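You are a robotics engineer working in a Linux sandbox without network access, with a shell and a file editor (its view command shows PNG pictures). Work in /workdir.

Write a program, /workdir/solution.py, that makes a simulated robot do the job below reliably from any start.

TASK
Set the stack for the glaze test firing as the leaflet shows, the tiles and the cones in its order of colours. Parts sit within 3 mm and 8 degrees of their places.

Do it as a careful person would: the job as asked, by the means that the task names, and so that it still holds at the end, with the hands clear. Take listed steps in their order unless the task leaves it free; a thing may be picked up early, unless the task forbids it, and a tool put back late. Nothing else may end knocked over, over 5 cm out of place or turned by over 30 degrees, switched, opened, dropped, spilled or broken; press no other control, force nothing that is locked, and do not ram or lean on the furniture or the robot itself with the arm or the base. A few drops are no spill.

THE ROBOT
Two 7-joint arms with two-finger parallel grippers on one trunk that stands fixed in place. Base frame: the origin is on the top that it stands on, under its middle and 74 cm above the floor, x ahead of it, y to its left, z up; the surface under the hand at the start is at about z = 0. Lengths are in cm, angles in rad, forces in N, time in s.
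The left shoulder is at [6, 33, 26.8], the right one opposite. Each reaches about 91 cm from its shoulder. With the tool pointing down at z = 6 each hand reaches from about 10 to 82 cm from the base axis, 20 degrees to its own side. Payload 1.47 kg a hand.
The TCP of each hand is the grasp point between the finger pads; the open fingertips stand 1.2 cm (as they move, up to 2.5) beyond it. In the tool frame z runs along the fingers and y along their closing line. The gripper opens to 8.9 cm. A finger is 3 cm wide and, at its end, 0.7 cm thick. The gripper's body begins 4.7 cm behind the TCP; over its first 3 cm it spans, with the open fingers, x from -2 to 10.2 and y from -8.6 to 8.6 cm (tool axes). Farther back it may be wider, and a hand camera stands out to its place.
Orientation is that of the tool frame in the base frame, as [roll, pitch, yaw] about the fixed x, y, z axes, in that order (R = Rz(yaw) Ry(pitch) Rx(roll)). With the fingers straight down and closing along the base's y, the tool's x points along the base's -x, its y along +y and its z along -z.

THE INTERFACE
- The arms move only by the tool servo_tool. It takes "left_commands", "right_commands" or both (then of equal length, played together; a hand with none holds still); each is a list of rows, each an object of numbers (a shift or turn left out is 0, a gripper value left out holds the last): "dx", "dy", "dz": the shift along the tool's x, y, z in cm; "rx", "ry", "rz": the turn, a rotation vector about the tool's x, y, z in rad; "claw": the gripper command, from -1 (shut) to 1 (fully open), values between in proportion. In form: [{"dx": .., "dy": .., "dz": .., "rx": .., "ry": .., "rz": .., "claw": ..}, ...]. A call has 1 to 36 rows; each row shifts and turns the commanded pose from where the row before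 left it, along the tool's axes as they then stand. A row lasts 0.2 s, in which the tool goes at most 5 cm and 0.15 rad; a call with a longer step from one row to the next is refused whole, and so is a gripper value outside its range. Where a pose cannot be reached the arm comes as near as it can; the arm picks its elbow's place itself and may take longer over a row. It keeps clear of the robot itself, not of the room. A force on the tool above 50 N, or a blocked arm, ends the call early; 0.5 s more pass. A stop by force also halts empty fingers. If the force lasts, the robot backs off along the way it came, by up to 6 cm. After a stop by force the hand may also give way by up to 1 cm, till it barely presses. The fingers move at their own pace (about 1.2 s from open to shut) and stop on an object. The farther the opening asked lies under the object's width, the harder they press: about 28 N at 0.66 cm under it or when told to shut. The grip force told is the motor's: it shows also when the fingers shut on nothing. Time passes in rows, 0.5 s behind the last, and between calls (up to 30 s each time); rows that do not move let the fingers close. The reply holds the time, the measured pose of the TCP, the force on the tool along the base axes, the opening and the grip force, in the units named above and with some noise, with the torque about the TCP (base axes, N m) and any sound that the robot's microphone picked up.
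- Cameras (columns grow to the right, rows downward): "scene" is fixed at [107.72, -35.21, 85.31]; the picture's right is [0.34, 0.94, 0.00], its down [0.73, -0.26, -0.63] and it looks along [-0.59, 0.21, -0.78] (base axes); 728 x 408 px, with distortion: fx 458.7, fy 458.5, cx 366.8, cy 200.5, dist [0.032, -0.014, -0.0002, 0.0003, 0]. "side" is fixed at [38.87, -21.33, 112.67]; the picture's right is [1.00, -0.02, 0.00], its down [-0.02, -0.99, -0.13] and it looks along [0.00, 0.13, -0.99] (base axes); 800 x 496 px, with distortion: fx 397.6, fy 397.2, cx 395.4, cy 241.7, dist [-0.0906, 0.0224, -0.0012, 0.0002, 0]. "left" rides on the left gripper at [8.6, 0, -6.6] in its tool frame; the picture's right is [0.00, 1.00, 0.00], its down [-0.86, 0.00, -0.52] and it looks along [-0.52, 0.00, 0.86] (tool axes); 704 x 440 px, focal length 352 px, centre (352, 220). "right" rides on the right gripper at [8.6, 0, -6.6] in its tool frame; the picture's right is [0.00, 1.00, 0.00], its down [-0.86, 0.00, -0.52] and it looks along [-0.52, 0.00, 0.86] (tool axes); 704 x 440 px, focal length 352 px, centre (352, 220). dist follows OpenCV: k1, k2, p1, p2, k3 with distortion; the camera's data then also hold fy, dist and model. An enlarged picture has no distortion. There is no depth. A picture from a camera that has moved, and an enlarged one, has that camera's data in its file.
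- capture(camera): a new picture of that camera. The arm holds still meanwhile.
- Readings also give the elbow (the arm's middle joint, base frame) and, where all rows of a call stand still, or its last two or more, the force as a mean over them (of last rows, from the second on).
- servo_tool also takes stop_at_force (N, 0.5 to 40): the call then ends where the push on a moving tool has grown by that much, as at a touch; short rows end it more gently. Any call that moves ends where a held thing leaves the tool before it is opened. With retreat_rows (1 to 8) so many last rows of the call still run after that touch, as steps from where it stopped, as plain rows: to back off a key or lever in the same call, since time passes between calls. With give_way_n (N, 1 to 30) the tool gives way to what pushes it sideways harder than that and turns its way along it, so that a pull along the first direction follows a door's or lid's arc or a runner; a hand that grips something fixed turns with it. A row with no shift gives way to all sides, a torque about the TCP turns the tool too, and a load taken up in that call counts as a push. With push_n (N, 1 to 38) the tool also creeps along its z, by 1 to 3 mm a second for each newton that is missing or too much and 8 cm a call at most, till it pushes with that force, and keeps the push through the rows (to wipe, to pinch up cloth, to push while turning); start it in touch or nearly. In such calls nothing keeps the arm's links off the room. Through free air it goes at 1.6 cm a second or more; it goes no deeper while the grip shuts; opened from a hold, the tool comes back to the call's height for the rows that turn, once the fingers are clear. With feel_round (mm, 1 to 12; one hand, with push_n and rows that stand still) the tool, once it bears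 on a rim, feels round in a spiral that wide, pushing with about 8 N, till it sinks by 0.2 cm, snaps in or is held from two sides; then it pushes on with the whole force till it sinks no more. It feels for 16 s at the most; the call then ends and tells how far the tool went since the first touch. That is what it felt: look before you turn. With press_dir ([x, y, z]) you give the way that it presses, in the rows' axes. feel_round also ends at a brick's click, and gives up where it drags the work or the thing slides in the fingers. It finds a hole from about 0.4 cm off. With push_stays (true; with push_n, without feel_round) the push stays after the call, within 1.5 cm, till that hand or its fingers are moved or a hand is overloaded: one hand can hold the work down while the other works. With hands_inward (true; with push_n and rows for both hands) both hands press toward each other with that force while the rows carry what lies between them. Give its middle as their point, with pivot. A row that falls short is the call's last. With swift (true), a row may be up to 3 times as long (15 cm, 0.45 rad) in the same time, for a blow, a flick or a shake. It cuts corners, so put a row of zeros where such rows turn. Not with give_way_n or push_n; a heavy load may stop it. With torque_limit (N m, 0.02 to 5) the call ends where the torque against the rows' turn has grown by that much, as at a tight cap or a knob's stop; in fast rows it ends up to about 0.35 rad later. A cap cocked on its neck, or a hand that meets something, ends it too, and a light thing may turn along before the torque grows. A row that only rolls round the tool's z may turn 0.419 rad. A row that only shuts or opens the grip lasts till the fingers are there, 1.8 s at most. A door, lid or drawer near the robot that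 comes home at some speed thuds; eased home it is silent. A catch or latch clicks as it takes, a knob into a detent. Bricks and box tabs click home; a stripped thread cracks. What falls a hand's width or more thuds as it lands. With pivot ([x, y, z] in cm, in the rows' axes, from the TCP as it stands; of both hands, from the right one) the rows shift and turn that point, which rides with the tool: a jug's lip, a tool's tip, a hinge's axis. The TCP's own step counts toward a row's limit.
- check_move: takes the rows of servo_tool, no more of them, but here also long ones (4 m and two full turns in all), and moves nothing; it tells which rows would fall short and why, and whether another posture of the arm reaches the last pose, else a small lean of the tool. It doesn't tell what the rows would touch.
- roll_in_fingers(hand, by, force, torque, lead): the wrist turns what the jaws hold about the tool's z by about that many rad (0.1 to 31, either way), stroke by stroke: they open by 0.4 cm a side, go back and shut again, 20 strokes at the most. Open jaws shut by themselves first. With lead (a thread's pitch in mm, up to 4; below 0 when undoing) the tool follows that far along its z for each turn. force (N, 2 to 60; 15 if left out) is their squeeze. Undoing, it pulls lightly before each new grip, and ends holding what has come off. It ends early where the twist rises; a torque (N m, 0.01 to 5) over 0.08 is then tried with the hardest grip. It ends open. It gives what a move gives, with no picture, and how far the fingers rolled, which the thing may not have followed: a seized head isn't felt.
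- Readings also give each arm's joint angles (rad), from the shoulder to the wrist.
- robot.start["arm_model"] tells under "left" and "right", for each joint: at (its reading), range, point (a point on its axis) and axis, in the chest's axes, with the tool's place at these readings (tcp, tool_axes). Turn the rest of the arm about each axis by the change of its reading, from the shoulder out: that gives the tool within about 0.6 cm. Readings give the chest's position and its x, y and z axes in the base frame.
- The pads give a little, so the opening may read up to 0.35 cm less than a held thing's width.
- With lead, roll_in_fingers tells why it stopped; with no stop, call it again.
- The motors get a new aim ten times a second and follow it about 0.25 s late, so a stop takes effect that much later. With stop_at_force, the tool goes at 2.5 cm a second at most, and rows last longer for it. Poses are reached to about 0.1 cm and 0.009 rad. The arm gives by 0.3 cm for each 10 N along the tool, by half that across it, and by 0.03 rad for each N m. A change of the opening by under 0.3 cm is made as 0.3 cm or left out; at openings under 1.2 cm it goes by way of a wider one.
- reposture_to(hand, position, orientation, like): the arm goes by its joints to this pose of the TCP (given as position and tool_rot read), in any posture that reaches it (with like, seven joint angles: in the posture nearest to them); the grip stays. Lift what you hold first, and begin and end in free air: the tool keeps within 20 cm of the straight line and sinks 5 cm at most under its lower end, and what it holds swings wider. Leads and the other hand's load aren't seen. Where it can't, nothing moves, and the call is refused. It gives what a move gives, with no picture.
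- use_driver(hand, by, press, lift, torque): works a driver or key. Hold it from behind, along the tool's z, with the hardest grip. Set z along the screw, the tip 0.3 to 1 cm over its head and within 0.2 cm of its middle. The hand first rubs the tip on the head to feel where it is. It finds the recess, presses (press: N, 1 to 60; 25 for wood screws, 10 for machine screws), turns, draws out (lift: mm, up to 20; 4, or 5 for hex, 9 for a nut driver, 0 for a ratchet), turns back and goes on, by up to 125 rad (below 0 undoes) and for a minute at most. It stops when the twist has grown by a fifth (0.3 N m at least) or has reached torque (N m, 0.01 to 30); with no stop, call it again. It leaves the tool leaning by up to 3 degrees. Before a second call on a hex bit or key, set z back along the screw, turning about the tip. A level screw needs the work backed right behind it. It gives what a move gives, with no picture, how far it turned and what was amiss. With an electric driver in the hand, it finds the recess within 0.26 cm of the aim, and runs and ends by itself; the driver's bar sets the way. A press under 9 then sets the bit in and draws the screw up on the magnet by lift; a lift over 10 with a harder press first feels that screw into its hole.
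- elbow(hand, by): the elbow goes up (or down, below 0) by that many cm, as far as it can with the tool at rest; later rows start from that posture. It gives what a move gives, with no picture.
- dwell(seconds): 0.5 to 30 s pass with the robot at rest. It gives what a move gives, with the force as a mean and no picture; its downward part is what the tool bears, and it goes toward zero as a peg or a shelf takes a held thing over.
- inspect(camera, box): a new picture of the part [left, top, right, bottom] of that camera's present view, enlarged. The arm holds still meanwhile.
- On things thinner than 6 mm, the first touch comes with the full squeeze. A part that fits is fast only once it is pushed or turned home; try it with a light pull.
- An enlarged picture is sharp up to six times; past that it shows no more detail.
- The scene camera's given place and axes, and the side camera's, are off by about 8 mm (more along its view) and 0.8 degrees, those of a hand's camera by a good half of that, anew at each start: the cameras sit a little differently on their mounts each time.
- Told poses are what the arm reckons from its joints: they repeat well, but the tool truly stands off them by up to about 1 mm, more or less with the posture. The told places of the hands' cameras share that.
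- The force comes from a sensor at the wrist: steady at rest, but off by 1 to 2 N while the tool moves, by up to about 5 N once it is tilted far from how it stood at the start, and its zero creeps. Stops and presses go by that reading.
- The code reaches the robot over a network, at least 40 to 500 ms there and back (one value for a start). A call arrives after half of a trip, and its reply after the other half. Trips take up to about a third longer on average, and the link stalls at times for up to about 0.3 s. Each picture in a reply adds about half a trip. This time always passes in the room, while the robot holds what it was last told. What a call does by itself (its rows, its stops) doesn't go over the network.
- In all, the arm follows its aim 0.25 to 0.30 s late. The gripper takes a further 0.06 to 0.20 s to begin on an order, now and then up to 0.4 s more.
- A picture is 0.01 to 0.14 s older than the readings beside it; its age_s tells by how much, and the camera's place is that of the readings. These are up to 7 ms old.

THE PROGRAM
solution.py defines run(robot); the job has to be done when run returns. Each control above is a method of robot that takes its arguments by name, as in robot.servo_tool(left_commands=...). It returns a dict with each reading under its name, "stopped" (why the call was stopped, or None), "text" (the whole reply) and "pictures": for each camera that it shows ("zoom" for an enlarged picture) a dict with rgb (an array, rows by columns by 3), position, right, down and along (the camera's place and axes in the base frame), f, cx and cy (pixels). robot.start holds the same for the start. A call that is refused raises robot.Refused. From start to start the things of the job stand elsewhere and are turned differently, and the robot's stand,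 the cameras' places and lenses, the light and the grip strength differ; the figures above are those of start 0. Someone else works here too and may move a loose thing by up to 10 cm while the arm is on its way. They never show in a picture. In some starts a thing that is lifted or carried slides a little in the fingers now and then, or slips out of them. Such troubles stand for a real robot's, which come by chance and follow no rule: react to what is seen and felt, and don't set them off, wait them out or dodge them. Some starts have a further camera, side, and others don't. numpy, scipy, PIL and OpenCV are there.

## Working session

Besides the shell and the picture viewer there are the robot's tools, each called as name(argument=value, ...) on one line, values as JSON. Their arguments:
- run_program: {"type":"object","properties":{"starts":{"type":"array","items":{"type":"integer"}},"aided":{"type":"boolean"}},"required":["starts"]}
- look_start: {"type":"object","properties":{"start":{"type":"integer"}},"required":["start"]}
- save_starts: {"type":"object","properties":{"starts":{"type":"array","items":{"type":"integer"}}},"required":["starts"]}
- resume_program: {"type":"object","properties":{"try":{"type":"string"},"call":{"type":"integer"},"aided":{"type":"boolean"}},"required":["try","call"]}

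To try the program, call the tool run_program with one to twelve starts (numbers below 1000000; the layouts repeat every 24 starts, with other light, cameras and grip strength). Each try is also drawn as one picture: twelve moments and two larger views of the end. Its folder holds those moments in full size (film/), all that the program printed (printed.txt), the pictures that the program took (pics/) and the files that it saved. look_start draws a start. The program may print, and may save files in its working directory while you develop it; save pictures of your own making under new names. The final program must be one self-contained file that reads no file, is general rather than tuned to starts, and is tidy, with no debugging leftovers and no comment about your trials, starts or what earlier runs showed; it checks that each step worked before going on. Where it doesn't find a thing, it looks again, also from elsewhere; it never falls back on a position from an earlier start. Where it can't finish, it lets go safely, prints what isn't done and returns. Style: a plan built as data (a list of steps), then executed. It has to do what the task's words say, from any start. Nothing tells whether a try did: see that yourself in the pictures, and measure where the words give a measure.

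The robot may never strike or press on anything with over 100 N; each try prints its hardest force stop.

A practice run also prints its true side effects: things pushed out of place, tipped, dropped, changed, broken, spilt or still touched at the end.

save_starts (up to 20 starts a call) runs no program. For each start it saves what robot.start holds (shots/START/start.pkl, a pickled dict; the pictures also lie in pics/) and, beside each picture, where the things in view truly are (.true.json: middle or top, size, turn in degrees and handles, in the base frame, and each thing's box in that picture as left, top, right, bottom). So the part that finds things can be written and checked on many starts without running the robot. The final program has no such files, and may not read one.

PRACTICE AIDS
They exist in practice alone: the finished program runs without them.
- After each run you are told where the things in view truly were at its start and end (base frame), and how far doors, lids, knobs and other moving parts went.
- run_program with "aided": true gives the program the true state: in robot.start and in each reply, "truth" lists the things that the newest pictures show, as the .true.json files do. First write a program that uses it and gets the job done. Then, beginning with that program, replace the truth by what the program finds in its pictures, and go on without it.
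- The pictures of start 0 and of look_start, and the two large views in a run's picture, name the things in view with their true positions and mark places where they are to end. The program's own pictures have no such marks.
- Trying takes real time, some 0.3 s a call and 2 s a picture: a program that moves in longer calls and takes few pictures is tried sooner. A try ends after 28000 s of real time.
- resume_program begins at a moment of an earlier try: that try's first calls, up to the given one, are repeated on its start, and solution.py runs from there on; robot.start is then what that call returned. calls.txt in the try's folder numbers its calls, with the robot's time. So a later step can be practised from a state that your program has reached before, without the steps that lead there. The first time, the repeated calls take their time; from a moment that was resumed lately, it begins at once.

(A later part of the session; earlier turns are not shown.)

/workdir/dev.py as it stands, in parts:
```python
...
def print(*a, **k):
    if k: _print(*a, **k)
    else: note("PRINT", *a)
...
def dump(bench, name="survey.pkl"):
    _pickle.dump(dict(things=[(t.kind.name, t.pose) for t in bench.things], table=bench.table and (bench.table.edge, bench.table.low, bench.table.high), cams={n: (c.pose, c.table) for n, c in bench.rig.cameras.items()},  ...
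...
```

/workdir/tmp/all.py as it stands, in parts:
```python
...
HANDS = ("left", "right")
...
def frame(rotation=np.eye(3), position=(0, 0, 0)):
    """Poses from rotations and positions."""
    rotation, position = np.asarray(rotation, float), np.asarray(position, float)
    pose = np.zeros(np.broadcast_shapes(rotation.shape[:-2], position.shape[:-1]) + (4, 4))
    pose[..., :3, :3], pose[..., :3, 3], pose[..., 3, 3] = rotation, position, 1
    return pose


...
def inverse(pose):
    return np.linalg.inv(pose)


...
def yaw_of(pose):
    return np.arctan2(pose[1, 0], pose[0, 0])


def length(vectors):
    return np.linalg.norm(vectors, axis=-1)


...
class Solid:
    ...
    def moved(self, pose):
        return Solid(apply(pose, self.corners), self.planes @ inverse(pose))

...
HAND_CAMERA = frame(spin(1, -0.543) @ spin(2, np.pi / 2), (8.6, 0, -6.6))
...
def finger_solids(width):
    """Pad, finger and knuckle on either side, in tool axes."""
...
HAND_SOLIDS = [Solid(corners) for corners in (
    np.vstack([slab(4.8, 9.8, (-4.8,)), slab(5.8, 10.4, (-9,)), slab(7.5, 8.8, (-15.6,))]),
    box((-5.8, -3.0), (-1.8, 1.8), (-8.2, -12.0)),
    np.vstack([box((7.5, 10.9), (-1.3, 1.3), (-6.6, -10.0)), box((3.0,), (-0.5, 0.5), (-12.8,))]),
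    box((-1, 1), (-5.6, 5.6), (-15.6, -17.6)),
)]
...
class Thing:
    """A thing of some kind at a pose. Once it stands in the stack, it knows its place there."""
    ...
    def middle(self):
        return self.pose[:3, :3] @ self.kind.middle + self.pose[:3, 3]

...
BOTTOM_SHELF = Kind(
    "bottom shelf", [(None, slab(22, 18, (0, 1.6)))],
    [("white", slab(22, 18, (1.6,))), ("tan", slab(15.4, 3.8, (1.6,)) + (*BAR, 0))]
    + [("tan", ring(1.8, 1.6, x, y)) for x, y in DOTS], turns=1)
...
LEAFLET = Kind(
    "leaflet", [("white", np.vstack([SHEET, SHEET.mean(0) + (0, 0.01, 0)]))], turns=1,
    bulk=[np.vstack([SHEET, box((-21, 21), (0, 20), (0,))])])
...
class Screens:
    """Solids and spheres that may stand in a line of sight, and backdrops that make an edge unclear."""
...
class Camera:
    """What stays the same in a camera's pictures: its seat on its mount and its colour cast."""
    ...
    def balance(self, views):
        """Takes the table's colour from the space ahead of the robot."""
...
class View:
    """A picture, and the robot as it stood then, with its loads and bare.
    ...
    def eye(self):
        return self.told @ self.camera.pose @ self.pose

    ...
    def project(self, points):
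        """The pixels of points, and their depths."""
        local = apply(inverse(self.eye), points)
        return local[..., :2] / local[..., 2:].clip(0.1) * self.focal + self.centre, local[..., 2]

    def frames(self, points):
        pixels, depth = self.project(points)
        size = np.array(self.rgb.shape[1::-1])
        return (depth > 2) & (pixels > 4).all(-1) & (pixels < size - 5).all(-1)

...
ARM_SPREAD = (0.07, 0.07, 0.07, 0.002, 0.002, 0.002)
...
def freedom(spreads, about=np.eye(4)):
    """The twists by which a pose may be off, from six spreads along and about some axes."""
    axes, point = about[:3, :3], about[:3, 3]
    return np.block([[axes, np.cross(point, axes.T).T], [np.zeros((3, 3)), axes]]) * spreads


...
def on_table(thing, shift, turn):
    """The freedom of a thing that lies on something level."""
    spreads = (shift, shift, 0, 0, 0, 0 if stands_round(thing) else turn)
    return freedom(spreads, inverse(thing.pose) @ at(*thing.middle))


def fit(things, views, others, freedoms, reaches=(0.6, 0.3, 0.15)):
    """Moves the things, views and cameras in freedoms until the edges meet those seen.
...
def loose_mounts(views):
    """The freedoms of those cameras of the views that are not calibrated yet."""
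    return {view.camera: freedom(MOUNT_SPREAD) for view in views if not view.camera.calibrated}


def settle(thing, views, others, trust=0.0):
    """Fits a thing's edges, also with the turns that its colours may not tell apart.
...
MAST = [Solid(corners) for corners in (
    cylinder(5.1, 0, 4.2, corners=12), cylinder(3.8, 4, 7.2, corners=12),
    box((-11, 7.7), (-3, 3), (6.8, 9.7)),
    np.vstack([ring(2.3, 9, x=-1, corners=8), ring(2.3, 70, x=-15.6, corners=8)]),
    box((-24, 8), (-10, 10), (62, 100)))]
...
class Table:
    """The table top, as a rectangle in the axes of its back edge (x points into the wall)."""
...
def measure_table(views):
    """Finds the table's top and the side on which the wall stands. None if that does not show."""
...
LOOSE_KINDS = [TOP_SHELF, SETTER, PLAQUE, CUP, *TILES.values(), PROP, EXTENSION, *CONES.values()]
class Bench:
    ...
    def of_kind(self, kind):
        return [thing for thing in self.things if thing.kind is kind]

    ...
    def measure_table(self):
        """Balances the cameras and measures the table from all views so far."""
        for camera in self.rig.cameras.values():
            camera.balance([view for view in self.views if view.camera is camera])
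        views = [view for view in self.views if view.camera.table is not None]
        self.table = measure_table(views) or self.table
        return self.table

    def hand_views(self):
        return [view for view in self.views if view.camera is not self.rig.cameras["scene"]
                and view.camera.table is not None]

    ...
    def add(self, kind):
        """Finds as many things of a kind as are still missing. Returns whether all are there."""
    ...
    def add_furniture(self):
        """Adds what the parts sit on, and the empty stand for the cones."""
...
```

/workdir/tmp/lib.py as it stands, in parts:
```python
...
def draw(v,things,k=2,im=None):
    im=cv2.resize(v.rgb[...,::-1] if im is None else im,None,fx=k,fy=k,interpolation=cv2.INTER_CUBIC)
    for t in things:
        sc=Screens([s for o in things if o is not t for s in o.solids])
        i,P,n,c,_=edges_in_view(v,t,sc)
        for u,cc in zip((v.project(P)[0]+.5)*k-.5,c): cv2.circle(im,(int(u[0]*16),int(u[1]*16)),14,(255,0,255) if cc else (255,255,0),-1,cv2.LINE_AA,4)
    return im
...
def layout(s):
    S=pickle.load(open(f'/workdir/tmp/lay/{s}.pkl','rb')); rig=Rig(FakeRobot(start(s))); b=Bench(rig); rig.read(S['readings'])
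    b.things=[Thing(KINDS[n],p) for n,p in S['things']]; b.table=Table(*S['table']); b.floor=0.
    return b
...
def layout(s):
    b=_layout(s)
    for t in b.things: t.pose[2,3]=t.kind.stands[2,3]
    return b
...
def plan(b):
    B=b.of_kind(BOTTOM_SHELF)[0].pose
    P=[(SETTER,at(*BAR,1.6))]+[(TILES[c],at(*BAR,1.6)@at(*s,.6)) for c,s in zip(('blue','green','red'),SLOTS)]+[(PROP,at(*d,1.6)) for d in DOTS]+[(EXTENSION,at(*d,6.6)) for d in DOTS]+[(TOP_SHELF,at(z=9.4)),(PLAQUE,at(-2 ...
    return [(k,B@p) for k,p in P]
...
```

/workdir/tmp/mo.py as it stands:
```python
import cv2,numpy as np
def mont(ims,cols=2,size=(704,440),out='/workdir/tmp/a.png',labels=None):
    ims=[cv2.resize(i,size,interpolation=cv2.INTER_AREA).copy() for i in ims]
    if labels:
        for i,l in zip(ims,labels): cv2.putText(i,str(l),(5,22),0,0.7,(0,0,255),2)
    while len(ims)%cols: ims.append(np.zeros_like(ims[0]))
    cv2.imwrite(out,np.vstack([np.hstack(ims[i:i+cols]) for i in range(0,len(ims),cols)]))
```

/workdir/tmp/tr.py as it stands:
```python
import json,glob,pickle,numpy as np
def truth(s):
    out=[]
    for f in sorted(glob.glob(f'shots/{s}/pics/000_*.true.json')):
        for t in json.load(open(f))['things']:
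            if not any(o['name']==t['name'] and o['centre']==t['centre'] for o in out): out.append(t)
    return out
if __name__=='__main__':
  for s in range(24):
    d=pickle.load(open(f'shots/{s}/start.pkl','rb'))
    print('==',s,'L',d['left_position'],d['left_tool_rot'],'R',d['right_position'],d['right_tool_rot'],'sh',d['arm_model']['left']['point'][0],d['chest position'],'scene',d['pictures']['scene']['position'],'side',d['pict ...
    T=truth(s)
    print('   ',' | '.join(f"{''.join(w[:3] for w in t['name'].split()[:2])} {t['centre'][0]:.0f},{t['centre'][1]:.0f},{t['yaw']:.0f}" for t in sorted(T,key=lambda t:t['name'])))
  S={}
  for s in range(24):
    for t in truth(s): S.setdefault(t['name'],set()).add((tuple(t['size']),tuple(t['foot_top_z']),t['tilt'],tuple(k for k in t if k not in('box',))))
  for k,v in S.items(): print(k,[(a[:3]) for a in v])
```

```bash
cd /workdir && sed -n 1,287p src/45_fit.py; ls runs/034_start165/pics/*.png | head -24
```

```text
# ------------------------------------------------------------ finding and measuring things

# The share of a thing's visible edge points that meet an edge in the pictures, and their count.
Support = namedtuple("Support", "share count")
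# How far a hand camera may sit off its told place, and a hand off the arm's reckoning.
MOUNT_SPREAD = (0.45, 0.45, 0.45, 0.008, 0.008, 0.008)
ARM_SPREAD = (0.07, 0.07, 0.07, 0.002, 0.002, 0.002)


def edges_in_view(view, thing, screens, outline_only=False):
    """The edge points of a thing that a view shows: their numbers, their places, their
    outward normals in the picture, and the share of the outline that they make up."""
    edges, pose, eye = thing.kind.edges, thing.pose, view.eye
    local = (inverse(pose) @ eye)[:3, 3]
    facing = (edges.faces[..., :3] @ local + edges.faces[..., 3] > 0).sum(1)
    if outline_only:
        index = np.flatnonzero((facing == 1) & (edges.colours != ""))
        index = index[::len(index) // 90 + 1]
    else:
        sharp = np.sum(edges.faces[:, 0, :3] * edges.faces[:, 1, :3], axis=1) < 0.6
        index = np.flatnonzero((facing == 1) | (facing == 2) & sharp)
    whole = len(index)
    for solid in thing.kind.solids:
        index = index[~solid.hides(local, edges.points[index], -0.02)]
    index = index[view.sees(apply(pose, edges.points[index]), screens)]
    across = np.cross(edges.points[index] - local, edges.lines[index])
    across *= np.sign(np.sum(across * (local - edges.middles[index]), axis=1))[:, None]
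    normals = across @ pose[:3, :3].T @ eye[:3, :2]
    normals /= length(normals)[:, None] + 1e-9
    colours = np.where(facing[index] == 1, edges.colours[index], "")
    return index, apply(pose, edges.points[index]), normals, colours, len(index) / max(whole, 1)


def match(kind, pose, shifts, views, screens, slack):
    """How well the colours in the views agree with the pose after each shift; 1 at best."""
    total, weight = np.zeros(len(shifts)), 0.15
    for view in views:
        index, points, normals, colours, share = edges_in_view(view, Thing(kind, pose), screens, True)
        if len(index) < 6:
            continue
        inward = apply(pose, kind.edges.middles[index]) - points
        pixels, depth = view.project(points + shifts[:, None])
        outer = pixels + normals * np.maximum(2.5, slack * view.focal[0] / depth.clip(2))[..., None]
        depths = np.minimum(np.where(index % 2, 1.5, 4) * slack / length(inward), 0.5)
        inner = view.project(points + inward * depths[:, None] + shifts[:, None])[0]
        agreement = np.zeros(depth.shape)
        for colour in set(colours):
            own = colours == colour
            agreement[:, own] = view.chance(colour, inner[:, own]) - view.chance(colour, outer[:, own])
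        total += share * agreement.mean(1)
        weight += share
    return total / weight


def trace(view, pixels, normals, colours, reach):
    """How far along each normal the nearest strong edge lies (pixels), and how clear it is."""
    step = max(0.5, reach / 10)
    offsets = np.arange(-int(reach / step) - 5, int(reach / step) + 6) * step
    line = pixels[:, None] + offsets[:, None] * normals[:, None]
    aside = normals[:, None, ::-1] * (-1.3, 1.3)
    rgb = pick(view.rgb, np.stack([line - aside, line, line + aside])).mean(0)
    contrast = rgb @ np.array([(0.33, 0.34, 0.33), (1.2, -1.2, 0), (0, 1, -1)]).T
    slope = length(gaussian_filter1d(contrast, max(1.0, 0.9 / step), axis=1, order=1)) / step
    merit = np.sqrt(slope) * np.exp(-(offsets / reach) ** 2 / 2)
    for colour in set(colours) - {""}:
        own = colours == colour
        chance = view.chance(colour, line[own])
        merit[own] *= 0.4 + (np.roll(chance, 5, axis=1) - np.roll(chance, -5, axis=1)).clip(0)
    peak = (slope > np.roll(slope, 1, axis=1)) & (slope >= np.roll(slope, -1, axis=1))
    merit *= peak & (np.abs(offsets) <= reach)
    best, rows = merit.argmax(1).clip(1, len(offsets) - 2), np.arange(len(pixels))
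    before, top, after = (slope[rows, best + k] for k in (-1, 0, 1))
    finer = (after - before) / (2 * (2 * top - before - after).clip(1e-6))
    clear = ((top * max(1, step) - 1.2) / 3).clip(0, 1) * (merit[rows, best] > 0)
    return offsets[best] + step * finer.clip(-0.5, 0.5), clear


def freedom(spreads, about=np.eye(4)):
    """The twists by which a pose may be off, from six spreads along and about some axes."""
    axes, point = about[:3, :3], about[:3, 3]
    return np.block([[axes, np.cross(point, axes.T).T], [np.zeros((3, 3)), axes]]) * spreads


def stands_round(thing):
    """Whether a turn about the upright leaves a thing the same."""
    return not thing.kind.turns and abs(thing.pose[2, 2]) > 0.9


def on_table(thing, shift, turn):
    """The freedom of a thing that lies on something level."""
    spreads = (shift, shift, 0, 0, 0, 0 if stands_round(thing) else turn)
    return freedom(spreads, inverse(thing.pose) @ at(*thing.middle))


def fit(things, views, others, freedoms, reaches=(0.6, 0.3, 0.15)):
    """Moves the things, views and cameras in freedoms until the edges meet those seen.

    The edges are sought within each of the reaches in turn. Returns each thing's support.
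    """
    slots = {block: slice(6 * n, 6 * n + 6) for n, block in enumerate(freedoms)}
    state, support = np.zeros(6 * len(slots)), {}
    for reach in reaches:
        rows, misses, weights, scales, owners = [np.zeros((0, len(state)))], [[]], [[]], [[]], []
        for thing in things:
            rest = [other for other in dict.fromkeys([*things, *others]) if other is not thing]
            white = [other for other in rest if other.kind in (BOTTOM_SHELF, LEAFLET)]
            screens = Screens(solids_of(rest), backdrops=solids_of(white * (thing.kind is TOP_SHELF)))
            for view in views:
                index, points, normals, colours, _ = edges_in_view(view, thing, screens)
                if len(index) < 3:
                    continue
                pixels, depth = view.project(points)
                size = depth / view.focal[0]
                miss, clear = trace(view, pixels, normals, colours, max(2.5, reach / np.median(size)))
                local = apply(inverse(view.eye), points)
                pull = np.c_[normals, -np.sum(normals * local[:, :2], axis=1) / depth]
                own = pull @ view.eye[:3, :3].T @ thing.pose[:3, :3]
                by_view = -np.c_[pull, np.cross(local, pull)]
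                row = np.zeros((len(index), len(state)))
                for block, slope in ((thing, np.c_[own, np.cross(thing.kind.edges.points[index], own)]),
                                     (view, by_view), (view.camera, by_view)):
                    if block in slots:
                        row[:, slots[block]] = slope @ freedoms[block]
                rows.append(row)
                misses.append(miss * size)
                weights.append(clear * np.where((colours == "") & (reach > 0.35), 0.2, 1))
                scales.append(np.hypot(0.025, 0.6 * size))
                owners += [thing] * len(index)
        rows, misses, weights, scales = map(np.concatenate, (rows, misses, weights, scales))
        step = np.zeros(len(state))
        for blur in reach * np.array([1, 0.5, 0.25, 0.1, 0.1]):
            trust = weights / (1 + (misses - rows @ step) ** 2 / (scales ** 2 + blur ** 2)) ** 2
            weighted = rows.T * trust / (2 * scales) ** 2
            step = np.linalg.solve(weighted @ rows + np.eye(len(state)), weighted @ misses - state)
        state += step
        for block, slot in slots.items():
            block.pose = block.pose @ twist(freedoms[block] @ step[slot])
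        met = weights * np.exp(-((misses - rows @ step) / scales) ** 2 / 4)
        for thing in things:
            own = np.array([owner is thing for owner in owners], bool)
            support[thing] = Support(met[own].sum() / (own.sum() + 3), own.sum())
    return support


def fit_one(thing, views, others, spread, reaches):
    """Fits one thing to views that stay as they are. Returns its support."""
    return fit([thing], views, others, {thing: spread}, reaches)[thing]


def as_seen(thing, view, others):
    """A thing's kind with only the edge points that a view shows clearly, each just where it shows."""
    index, points, normals, colours, _ = edges_in_view(view, thing, Screens(solids_of(others)))
    if len(index) < 10:
        return thing.kind
    pixels, depth = view.project(points)
    size = depth / view.focal[0]
    miss, clear = trace(view, pixels, normals, colours, max(2.5, 0.2 / np.median(size)))
    points = points + (normals * (miss * size)[:, None]) @ view.eye[:3, :2].T
    kind = copy.copy(thing.kind)
    edges = Edges(apply(inverse(thing.pose), points), *(column[index] for column in kind.edges[1:]))
    kind.edges, kind.solids = Edges(*(column[clear > 0.4] for column in edges)), []
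    return kind


def grid(step, count):
    """Level shifts on a square grid."""
    steps = np.arange(-count, count + 1) * step
    return box(steps, steps, (0,))


def search(kind, pose, views, others, spread, turns):
    """The best match for the pose, after level shifts up to spread and those turns about
    the upright through its middle, as (score, thing)."""
    screens = Screens(solids_of(others))
    thing = Thing(kind, pose)
    views = [view for view in views if view.frames(apply(pose, kind.corners)).any()]
    for step in spread / 5 / 3 ** np.arange(2 + (spread > 6)):
        shifts, pivot = grid(step, 5), at(*thing.middle)
        poses = [pivot @ at(yaw=turn) @ inverse(pivot) @ thing.pose for turn in turns]
        scores = np.array([match(kind, p, shifts, views, screens, 0.7 * step) for p in poses])
        turn, shift = np.unravel_index(scores.argmax(), scores.shape)
        thing.pose = at(*shifts[shift]) @ poses[turn]
        turns = np.arange(-2, 3) * (turns[1] - turns[0]) / 2.5 if len(turns) > 1 else [0]
    return scores.max(), thing


def all_turns(kind, pose):
    """Turns about the upright that cover every look of a thing that lies like this."""
    count = kind.turns if pose[2, 2] > 0.9 else 1
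    return np.arange(0, 2 * np.pi / count - 0.01, np.pi / 15) if count else [0.0]


def loose_mounts(views):
    """The freedoms of those cameras of the views that are not calibrated yet."""
    return {view.camera: freedom(MOUNT_SPREAD) for view in views if not view.camera.calibrated}


def settle(thing, views, others, trust=0.0):
    """Fits a thing's edges, also with the turns that its colours may not tell apart.

    Turned end for end, it has to show better by the trust that is put in its present pose.
    """
    turns = np.arange(4) * np.pi / 6 if thing.kind.turns == 3 else (0,)
    if thing.kind in (PLAQUE, BOTTOM_SHELF) or thing.pose[2, 2] < 0.9:
        turns = (0, np.pi)
    pivot = at(*apply(thing.pose, thing.kind.patches[0][1]).mean(0))
    results, others = [], [other for other in others if other is not thing]
    mounts = loose_mounts(views)
    widest = np.inf if mounts else max(1, thing.kind.radius / 10)
    reaches = [reach for reach in (3, 2, 1.2, 0.6, 0.3, 0.15, 0.15) if reach < widest]
    for turn in turns:
        trial = Thing(thing.kind, pivot @ at(yaw=turn) @ inverse(pivot) @ thing.pose)
        support = fit([trial], views, others, {trial: on_table(trial, 2, 0.5), **mounts}, reaches)
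        results.append((support[trial].share - trust * (turn == np.pi), support[trial], trial.pose))
        for camera in mounts:
            camera.pose = np.eye(4)
    if trust and len(results) == 2: note("   ends", [round(r[1].share, 2) for r in results])  #D
    _, support, thing.pose = max(results, key=lambda result: result[0])
    return support


def chart(colour, views, area):
    """How much the views agree that each point of a grid has that colour."""
    votes, seen = np.zeros(area.shape[:2]), np.full(area.shape[:2], 0.3)
    coarse = area[1::3, 1::3]
    for view in views:
        sees = np.uint8(view.sees(coarse.reshape(-1, 3)).reshape(coarse.shape[:2]))
        sees = cv2.resize(sees, area.shape[1::-1], interpolation=cv2.INTER_NEAREST)
        votes += sees * view.chance(colour, view.project(area)[0])
        seen += sees
    return votes / seen


def spots(kind, stand, turns, views, area):
    """The places in an area (a grid of points) where a thing's colours gather, best first."""
    steps = np.array([area[1, 0] - area[0, 0], area[0, 1] - area[0, 0]])[:, :2]
    half = int((length(apply(stand, kind.corners)[:, :2]).max() + 2.5) / length(steps[0]))
    cells = np.moveaxis(np.mgrid[-half:half + 1, -half:half + 1], 0, -1) @ steps
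    fields, charts = np.zeros((len(turns), *area.shape[:2])), {}
    for colour, corners in kind.patches:
        corners = apply(stand, corners)
        key = colour, corners[:, 2].mean().round(1)
        if key not in charts:
            charts[key] = chart(colour, views, area + (0, 0, key[1]))
        for field, turn in zip(fields, turns):
            sides = ConvexHull(apply(at(yaw=turn), corners)[:, :2]).equations
            outside = (cells @ sides[:, :2].T + sides[:, 2]).max(-1)
            inner, outer = outside < 0.2, (outside > 0.5) & (outside < 2.5)
            stencil = inner / inner.sum() - outer / outer.sum()
            field += cv2.filter2D(charts[key], -1, stencil, borderType=cv2.BORDER_CONSTANT)
    field = fields.max(0) / len(kind.patches)
    peaks = (field > 0.12) & (field == cv2.dilate(field, np.ones((7, 7))))
    return area[peaks][np.argsort(-field[peaks])]


def overlaps(thing, solids):
    """Whether the core of a thing lies in any of the solids."""
    core = apply(thing.pose, (thing.kind.corners + thing.kind.middle) / 2)
    return nearest(solids, np.vstack([core, thing.middle]), 1).min() < -0.1


def find(kind, stands, views, others, area, count=1, turns=None):
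    """The best matches in the area for things of a kind that lie in one of these ways."""
    matches = []
    larger = solids_of(other for other in others if other.kind.radius >= kind.radius)
    for stand in stands:
        angles = turns or all_turns(kind, stand)
        places = spots(kind, stand, angles, views, area)
        off_the_robot = nearest(views[0].screens.solids, places + (0, 0, 0.5), 2) > 0.8
        poses = [at(*place) @ stand for place in places[off_the_robot]]
        poses = [pose for pose in poses if not overlaps(Thing(kind, pose), larger)]
        matches += [search(kind, pose, views, others, max(1.5, 0.3 * kind.radius), angles)
                    for pose in poses[:count + 3]]
    found = []
    least_score, least_share = (0.15, 0.6) if loose_mounts(views) else (0.25, 0.3)
    for score, thing in sorted(matches, key=lambda pair: -pair[0])[:count + 3]:
        if score > least_score:
            support = settle(thing, views, others)
            if support.share > least_share and not overlaps(thing, solids_of(others)):
                found.append((score + support.share, thing))
    best = []
    note("   ", kind.name, [(*t.pose[:2, 3].round(), round(s, 2)) for s, t in found])  #D
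    for score, thing in sorted(found, key=lambda pair: -pair[0]):
        if len(best) < count and not overlaps(thing, solids_of(best)):
            thing.score = score  #D
            best.append(thing)
    return best
runs/034_start165/pics/000_left.png
runs/034_start165/pics/000_right.png
runs/034_start165/pics/000_scene.png
runs/034_start165/pics/000_side.png
runs/034_start165/pics/003_right.png
runs/034_start165/pics/007_right.png
runs/034_start165/pics/011_right.png
runs/034_start165/pics/014_left.png
runs/034_start165/pics/019_right.png
runs/034_start165/pics/022_left.png
runs/034_start165/pics/024_right.png
runs/034_start165/pics/027_right.png
runs/034_start165/pics/033_left.png
runs/034_start165/pics/035_left.png
runs/034_start165/pics/038_left.png
runs/034_start165/pics/040_left.png
runs/034_start165/pics/044_right.png
runs/034_start165/pics/047_right.png
runs/034_start165/pics/049_right.png
runs/034_start165/pics/052_right.png
runs/034_start165/pics/055_right.png
runs/034_start165/pics/056_zoom.png
runs/034_start165/pics/060_right.png
runs/034_start165/pics/062_right.png
```

```bash
cd /workdir && sed -n 1,159p src/40_view.py
```

```text
# ------------------------------------------------------------------------------ pictures

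# Each material's spread in hue, and its tones from light to shade as redness, yellowness
# and log brightness, all taken against the table's.
COLOURS = {
    "table": (0.009, [(0.02, 0.008, 0.2), (-0.012, -0.006, -0.05), (0.003, 0.02, -0.8)]),
    "white": (0.008, [(0.02, -0.025, 0.7), (0.028, -0.012, 0.25)]),
    "cream": (0.009, [(0.033, 0.018, 0.6), (0.042, 0.038, 0.15), (0.06, 0.09, -0.3)]),
    "tan": (0.012, [(0.08, 0.08, 0.45), (0.09, 0.11, 0.05), (0.125, 0.18, -0.5)]),
    "brown": (0.016, [(0.11, 0.05, -0.1), (0.12, 0.09, -0.5), (0.17, 0.13, -1.1)]),
    "orange": (0.018, [(0.19, 0.155, 0.3), (0.22, 0.19, 0), (0.3, 0.27, -0.7)]),
    "red": (0.025, [(0.33, 0.15, -0.1), (0.36, 0.18, -0.5), (0.47, 0.25, -0.9)]),
    "green": (0.025, [(-0.16, 0.02, 0), (-0.2, 0.04, -0.6)]),
    "blue": (0.03, [(-0.07, -0.29, 0.1), (-0.1, -0.31, -0.5)]),
    "yellow": (0.025, [(0.06, 0.24, 0.2), (0.1, 0.32, -0.4)]),
    "pink": (0.02, [(0.16, -0.01, 0.3), (0.21, 0.06, -0.2), (0.29, 0.1, -0.6)]),
    "grey": (0.01, [(0.008, -0.055, -0.2), (0.015, -0.02, -0.7), (0.028, 0.01, -0.95)]),
    "teal": (0.02, [(-0.11, -0.12, 0), (-0.14, -0.12, -0.6)]),
    "black": (0.02, [(0.02, -0.03, -1.3), (0.03, 0.02, -2)]),
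}
TONE_LOW, TONE_STEP, TONE_BINS = np.array([(-0.28, -0.38, -2), (0.005, 0.005, 0.15), (160, 150, 21)])


def tones(rgb):
    """Redness, yellowness and log brightness of pixels."""
    red, green, blue = np.moveaxis(rgb + 4, -1, 0)
    total = red + green + blue
    return np.stack([(red - green) / total, (red + green - 2 * blue) / (2 * total),
                     np.log(total / 3)], -1)


def colour_chances():
    """For each material, the chance that a pixel in each bin of tones shows it."""
    grid = (np.indices(TONE_BINS.astype(int)).reshape(3, -1).T + 0.5) * TONE_STEP + TONE_LOW
    weights = {}
    for colour, (spread, line) in COLOURS.items():
        scale = np.array([spread, spread, 0.2])
        nearest = np.inf
        for a, b in itertools.pairwise(line / scale):
            offset = grid / scale - a
            share = (offset @ (b - a) / length(b - a) ** 2).clip(0, 1)
            nearest = np.minimum(nearest, length(offset - share[:, None] * (b - a)))
        weights[colour] = (1 + nearest ** 2 / 8) ** -6
    total = sum(weights.values()) + 3e-4
    return {colour: (weight / total).astype(np.float32) for colour, weight in weights.items()}


CHANCES = colour_chances()


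class Screens:
    """Solids and spheres that may stand in a line of sight, and backdrops that make an edge unclear."""

    def __init__(self, solids=(), centres=np.zeros((0, 3)), radii=np.zeros(0), backdrops=()):
        self.solids, self.centres, self.radii, self.backdrops = list(solids), centres, radii, backdrops
        self.low, self.high = np.reshape([(s.low, s.high) for s in solids], (-1, 2, 3)).swapaxes(0, 1)

    def hide(self, eye, points, grown=0.1):
        rays, centres = points - eye, self.centres - eye
        far = length(rays)[:, None]
        along = (rays @ centres.T / far).clip(0, far)
        hidden = (length(centres) ** 2 - along ** 2 < self.radii ** 2).any(1)
        near = ((self.low < np.maximum(points.max(0), eye) + 0.2)
                & (self.high > np.minimum(points.min(0), eye) - 0.2))
        for index in np.flatnonzero(near.all(1)):
            hidden |= self.solids[index].hides(eye, points, grown)
        for solid in self.backdrops:
            hidden |= solid.hides(eye, eye + 4 * rays, 1.2)
        return hidden


class Camera:
    """What stays the same in a camera's pictures: its seat on its mount and its colour cast."""

    def __init__(self):
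        self.pose, self.table, self.calibrated = np.eye(4), None, False

    def balance(self, views):
        """Takes the table's colour from the space ahead of the robot."""
        ahead = box(np.arange(0, 70), np.arange(-40, 40), (0,))
        rgb = np.vstack([pick(view.rgb, view.project(ahead[view.sees(ahead)])[0]) for view in views])
        rgb = rgb[(rgb.min(1) > 25) & (rgb[:, 2] < 1.05 * rgb[:, 1])]
        if len(rgb) > 100:
            tone = tones(rgb) / (0.022, 0.022, 0.6)
            greenness = 0.3 * tone[:, 1] - tone[:, 0]
            near = np.abs(greenness - np.percentile(greenness, 88)) < 0.3
            for _ in range(4):
                near = length(tone - np.median(tone[near], axis=0)) < 1
            self.table = np.median(rgb[near], axis=0)


def pick(image, pixels):
    """The image's values at pixels (..., 2), interpolated."""
    flat = pixels.reshape(-1, 2).astype(np.float32)
    rows = np.resize(flat, (len(flat) // 1000 + 1, 1000, 2))
    values = cv2.remap(image, rows, None, cv2.INTER_LINEAR, borderMode=cv2.BORDER_REPLICATE)
    values = values.reshape((-1,) + image.shape[2:])[:len(flat)]
    return values.reshape(pixels.shape[:-1] + image.shape[2:]).astype(np.float32)


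class View:
    """A picture, and the robot as it stood then, with its loads and bare.

    Its pose is the error of the arm's reckoning.
    """

    def __init__(self, picture, camera, screens, bare):
        self.camera, self.screens, self.bare, self.pose = camera, screens, bare, np.eye(4)
        axes = np.c_[picture["right"], picture["down"], picture["along"]]
        self.told = frame(Rotation.from_matrix(axes).as_matrix(), picture["position"])
        self.focal = np.array([picture["f"], picture.get("fy", picture["f"])])
        self.centre = np.array([picture["cx"], picture["cy"]]) - 0.5
        self.rgb = picture["rgb"]
        if "dist" in picture:
            lens = np.r_[np.c_[np.diag(self.focal), self.centre], [(0, 0, 1)]]
            self.rgb = cv2.undistort(self.rgb, lens, np.array(picture["dist"]))

    @property
    def eye(self):
        return self.told @ self.camera.pose @ self.pose

    def bins(self):
        """The bin of each pixel's tone."""
        rgb = cv2.GaussianBlur(self.rgb.astype(np.float32), (0, 0), 0.8)
        tone = tones(rgb * np.float32(self.camera.table.mean() / self.camera.table))
        usual = np.log(self.camera.table.mean())
        table = (length(tone[..., :2]) < 0.012) & (np.abs(tone[..., 2] - usual) < 0.7)
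        tone[..., 2] -= np.median(tone[table, 2]) if table.mean() > 0.03 else usual
        index = ((tone - TONE_LOW) / TONE_STEP).clip(0, TONE_BINS - 1).astype(np.int32)
        return np.ravel_multi_index(np.moveaxis(index, -1, 0), TONE_BINS.astype(int)).astype(np.int32)

    def chance(self, colour, pixels):
        """The chance that the pixels show that material."""
        return pick(chance_map(self, colour), pixels)

    def project(self, points):
        """The pixels of points, and their depths."""
        local = apply(inverse(self.eye), points)
        return local[..., :2] / local[..., 2:].clip(0.1) * self.focal + self.centre, local[..., 2]

    def frames(self, points):
        pixels, depth = self.project(points)
        size = np.array(self.rgb.shape[1::-1])
        return (depth > 2) & (pixels > 4).all(-1) & (pixels < size - 5).all(-1)

    def sees(self, points, *screens):
        seen = self.frames(points)
        for screen in (self.screens, *screens):
            if seen.any():
                seen[seen] = ~screen.hide(self.eye[:3, 3], points[seen])
        return seen


@functools.lru_cache(maxsize=32)
def chance_map(view, colour):
    return CHANCES[colour][view.bins]
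```

```bash
cd /workdir/tmp && export OMP_NUM_THREADS=1 && cat > offl.py <<'EOF'
from lib import *
def final_views(run,n=None):
    """views of a final-build run (only the hand's own gripper as a screen)"""
    files=sorted(glob.glob(f'/workdir/runs/{run}/pics/*.json'),key=lambda f:int(f.split('/')[-1].split('_')[0]))
    cams={n:Camera() for n in ('scene','left','right')}; out=[]; last=None
    for f in files[:n]:
        name=f.split('_')[-1][:-5]
        if name=='side': continue
        p=json.load(open(f)); p['rgb']=cv2.imread(f[:-5]+'.png')[...,::-1].copy()
        if name=='zoom': name=last
        last=name
        told=frame(np.c_[p['right'],p['down'],p['along']],p['position'])
        S=list(MAST)
        if name!='scene': S+=[s.moved(told@inverse(HAND_CAMERA)) for s in finger_solids(8.9)+HAND_SOLIDS[:2]]
        sc=Screens(S); v=View(p,cams[name],sc,sc); v.name=f.split('/')[-1][:-5]; out.append(v)
    for c in cams.values(): c.balance([v for v in out[:19] if v.camera is c])
    return cams,out
EOF
cat > t121.py <<'EOF'
from offl import *
cams,vs=final_views('034_start165',20)
b=layout(21); b.rig.cameras=cams; b.views=vs; ref=b.things; b.things=[]; T0=b.table
b.table=measure_table(vs); print(b.table.edge[:3,3],yaw_of(b.table.edge),b.table.low,b.table.high); print(T0.edge[:3,3],yaw_of(T0.edge),T0.low,T0.high)
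b.add(LEAFLET); b.add(BOTTOM_SHELF)
shelf=b.of_kind(BOTTOM_SHELF)[0]; views=b.hand_views()
fr={shelf:on_table(shelf,3,.3),**loose_mounts(views)}
fit([shelf],views,b.things,fr,(3,2,1.2,.8,.5)); fr.update({v:freedom(ARM_SPREAD) for v in views}); print(fit([shelf],views,b.things,fr,(.4,.3,.15,.15)))
for h in HANDS: cams[h].calibrated=True
settle(b.of_kind(LEAFLET)[0],views,b.things)
for k in LOOSE_KINDS: b.add(k)
b.add_furniture()
for t in b.things:
    r=min((r for r in ref if r.kind is t.kind),key=lambda r:length(r.middle-t.middle)); print(t.kind.name,t.middle.round(1),(t.middle-r.middle).round(1),round(yaw_of(t.pose),2),round(yaw_of(r.pose),2))
pickle.dump(dict(things=[(t.kind.name,t.pose) for t in b.things],table=(b.table.edge,b.table.low,b.table.high),cams={n:c.pose for n,c in cams.items()}),open('s165.pkl','wb'))
P=np.array([(82.6,5,3)])
ims=[]
for v in vs:
    if v.frames(P).all():
        u=v.project(P)[0][0].astype(int); print(v.name,u,length(v.eye[:3,3]-P)[0].round())
EOF
python t121.py
```

```text
table 90.0 [ -37. -108.] [45. 29.] [3769, 0, 0, 0]
[ 0. 45.  0.] 1.5707963267948966 [ -81. -107.] [-1. 28.]
[ 0. 46.  0.] 1.5707963267948966 [ -83. -109.] [-1. 29.]
    leaflet [(46.0, 22.0, 1.54), (46.0, 22.0, 1.51)]
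add leaflet [(45.7, 21.97, 0.0, 0.6, 1.54)]
    bottom shelf [(40.0, 1.0, 1.7)]
add bottom shelf [(39.93, 0.52, 0.0, -0.1, 1.7)]
{<lib.Thing object at 0x7f51a63d8d70>: Support(share=0.9476215218698452, count=6901)}
    top shelf [(68.0, 8.0, 1.85)]
add top shelf [(67.78, 7.54, 2.8, 163.0, 1.85)]
    setter [(2.0, -20.0, 1.61)]
add setter [(2.21, -19.79, 0.0, 8.3, 1.61)]
    plaque [(47.0, -27.0, 1.63)]
add plaque [(47.06, -27.25, 0.0, -75.4, 1.63)]
    cup [(9.0, 20.0, 1.81)]
add cup [(8.9, 19.71, 0.0, 0.0, 1.81)]
    red tile [(8.0, 10.0, 1.27)]
add red tile [(8.41, 10.12, 0.6, 6.5, 1.27)]
    green tile [(20.0, 12.0, 1.55)]
add green tile [(19.9, 11.74, 0.6, 7.7, 1.55)]
    blue tile [(14.0, 11.0, 1.47)]
add blue tile [(14.14, 10.93, 0.6, 7.7, 1.47)]
    prop [(39.0, -14.0, 1.57), (25.0, -1.0, 1.56), (30.0, -25.0, 1.53)]
add prop [(39.5, -14.39, 0.0, 0.0, 1.57), (24.7, -0.65, 0.0, 0.0, 1.56), (30.44, -25.0, 0.0, 0.0, 1.53)]
    extension [(15.0, -4.0, 1.52), (-4.0, -11.0, 1.44), (4.0, -8.0, 1.37)]
add extension [(14.78, -4.05, 0.0, 0.0, 1.52), (-4.0, -11.12, 0.0, 0.0, 1.44), (4.1, -8.41, 0.0, 0.0, 1.37)]
    yellow cone [(35.0, -12.0, 1.55)]
add yellow cone [(34.88, -12.3, 0.0, -1.4, 1.55)]
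    pink cone [(50.0, 15.0, 1.61)]
add pink cone [(49.96, 15.47, 0.0, 79.3, 1.61)]
    grey cone [(82.0, 5.0, 1.4)]
add grey cone [(82.42, 4.76, 0.0, 103.8, 1.4)]
    cone stand [(75.0, -7.0, 0.89)]
add cone stand [(75.01, -6.91, 0.0, 0.4, 0.89)]
leaflet [45.7 22.  13.3] [-0.1  0.1  0. ] 0.01 0.01
bottom shelf [40.   0.5  0.8] [-0.1  0.1  0. ] -0.0 -0.0
top shelf [67.8  7.5  3.2] [-0.1  0.   0. ] 2.85 2.85
setter [  2.2 -19.8   1. ] [-0.1  0.1  0. ] 0.14 0.15
plaque [ 47.1 -27.3   0.8] [-0.1  0.   0. ] -1.32 -1.32
cup [ 8.9 19.7  2.8] [-0.1  0.1  0. ] 0.0 0.0
red tile [ 8.4 10.1  3.6] [-0.1  0.1  0. ] 0.11 0.14
green tile [19.9 11.7  3.6] [-0.   0.1  0. ] 0.13 0.14
blue tile [14.1 10.9  3.6] [-0.1  0.1  0. ] 0.13 0.14
prop [ 39.5 -14.4   2.9] [-0.1  0.1  0. ] 0.0 0.0
prop [24.7 -0.7  2.9] [-0.1  0.1  0. ] 0.0 0.0
prop [ 30.4 -25.    2.9] [-0.1  0.1  0. ] 0.0 0.0
extension [14.8 -4.1  1.4] [-0.1  0.1  0. ] 0.0 0.0
extension [ -4.  -11.1   1.4] [-0.1  0.1  0. ] 0.0 0.0
extension [ 4.1 -8.4  1.4] [-0.1  0.1  0. ] 0.0 0.0
yellow cone [ 34.9 -12.3   3. ] [-0.   0.1  0. ] -0.02 2.06
pink cone [50.  15.5  3. ] [-0.   0.1  0. ] 1.38 -2.8
grey cone [82.4  4.8  3. ] [-0.2 -0.   0. ] 1.81 1.8
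tile rack [14.1 10.9  1. ] [-0.1  0.1  0. ] 0.14 0.14
shelf rest [67.8  7.5  1.4] [-0.1  0.   0. ] 2.85 2.85
cone stand [75.  -6.9  1.2] [-0.1  0.1  0. ] 0.01 -0.0
000_left [312 348] 60.0
000_scene [497 335] 117.0
011_right [407  91] 61.0
014_left [143  19] 43.0
022_left [465 273] 50.0
044_right [412 394] 68.0
```

```bash
cd /workdir/tmp && export OMP_NUM_THREADS=1 && ls ../runs/034_start165/pics/*.png | tail -12; ls ../runs/034_start165/film; cat > t122.py <<'EOF'
from offl import *
S=pickle.load(open('s165.pkl','rb'))
cams,vs=final_views('034_start165')
for n,p in S['cams'].items(): cams[n].pose=p
b=layout(21); b.things=[Thing(KINDS[n],p) for n,p in S['things']]; b.table=Table(*S['table'])
done=[]
for k,goal in plan(b):
    th=[t for t in b.of_kind(k) if t not in done][0];done.append(th)
    if k.name=='grey cone': break
    th.pose=goal
ims=[draw(v,b.things,1) for v in vs[-6:]]
cv2.imwrite('a.png',np.vstack([np.hstack(ims[i:i+2]) for i in (0,2,4)]))
for v in vs[-8:]: 
    T=v.told@inverse(HAND_CAMERA); print(v.name,T[:3,3],T[:3,2],T[:3,1])
EOF
python t122.py
```

```text
../runs/034_start165/pics/421_left.png
../runs/034_start165/pics/424_left.png
../runs/034_start165/pics/426_left.png
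../runs/034_start165/pics/429_left.png
../runs/034_start165/pics/433_left.png
../runs/034_start165/pics/437_left.png
../runs/034_start165/pics/439_left.png
../runs/034_start165/pics/442_left.png
../runs/034_start165/pics/446_left.png
../runs/034_start165/pics/448_left.png
../runs/034_start165/pics/454_left.png
../runs/034_start165/pics/458_left.png
00_0s.png
01_22s.png
02_64s.png
03_109s.png
04_165s.png
05_207s.png
06_291s.png
07_365s.png
08_514s.png
09_654s.png
10_853s.png
11_934s.png
433_left [35.281 -4.724 24.565] [-0.127  0.229 -0.965] [-0.872 -0.49  -0.001]
437_left [50.224 15.688 13.635] [-0.004  0.    -1.   ] [-0.652 -0.758  0.002]
439_left [50.167 15.651  6.636] [-0.004  0.    -1.   ] [-0.652 -0.758  0.002]
442_left [50.088 15.68   4.083] [-0.004  0.001 -1.   ] [-0.672 -0.741  0.002]
446_left [38.081 -3.139 24.418] [-0.004 -0.001 -1.   ] [-0.01  -1.     0.001]
448_left [38.038 -3.131 16.942] [-0.005 -0.001 -1.   ] [-0.002 -1.     0.001]
454_left [37.791 -3.08  15.013] [ 0.003 -0.002 -1.   ] [-0.002 -1.     0.002]
458_left [37.721 -3.108 24.483] [ 0.003 -0.002 -1.   ] [-0.002 -1.     0.002]
```

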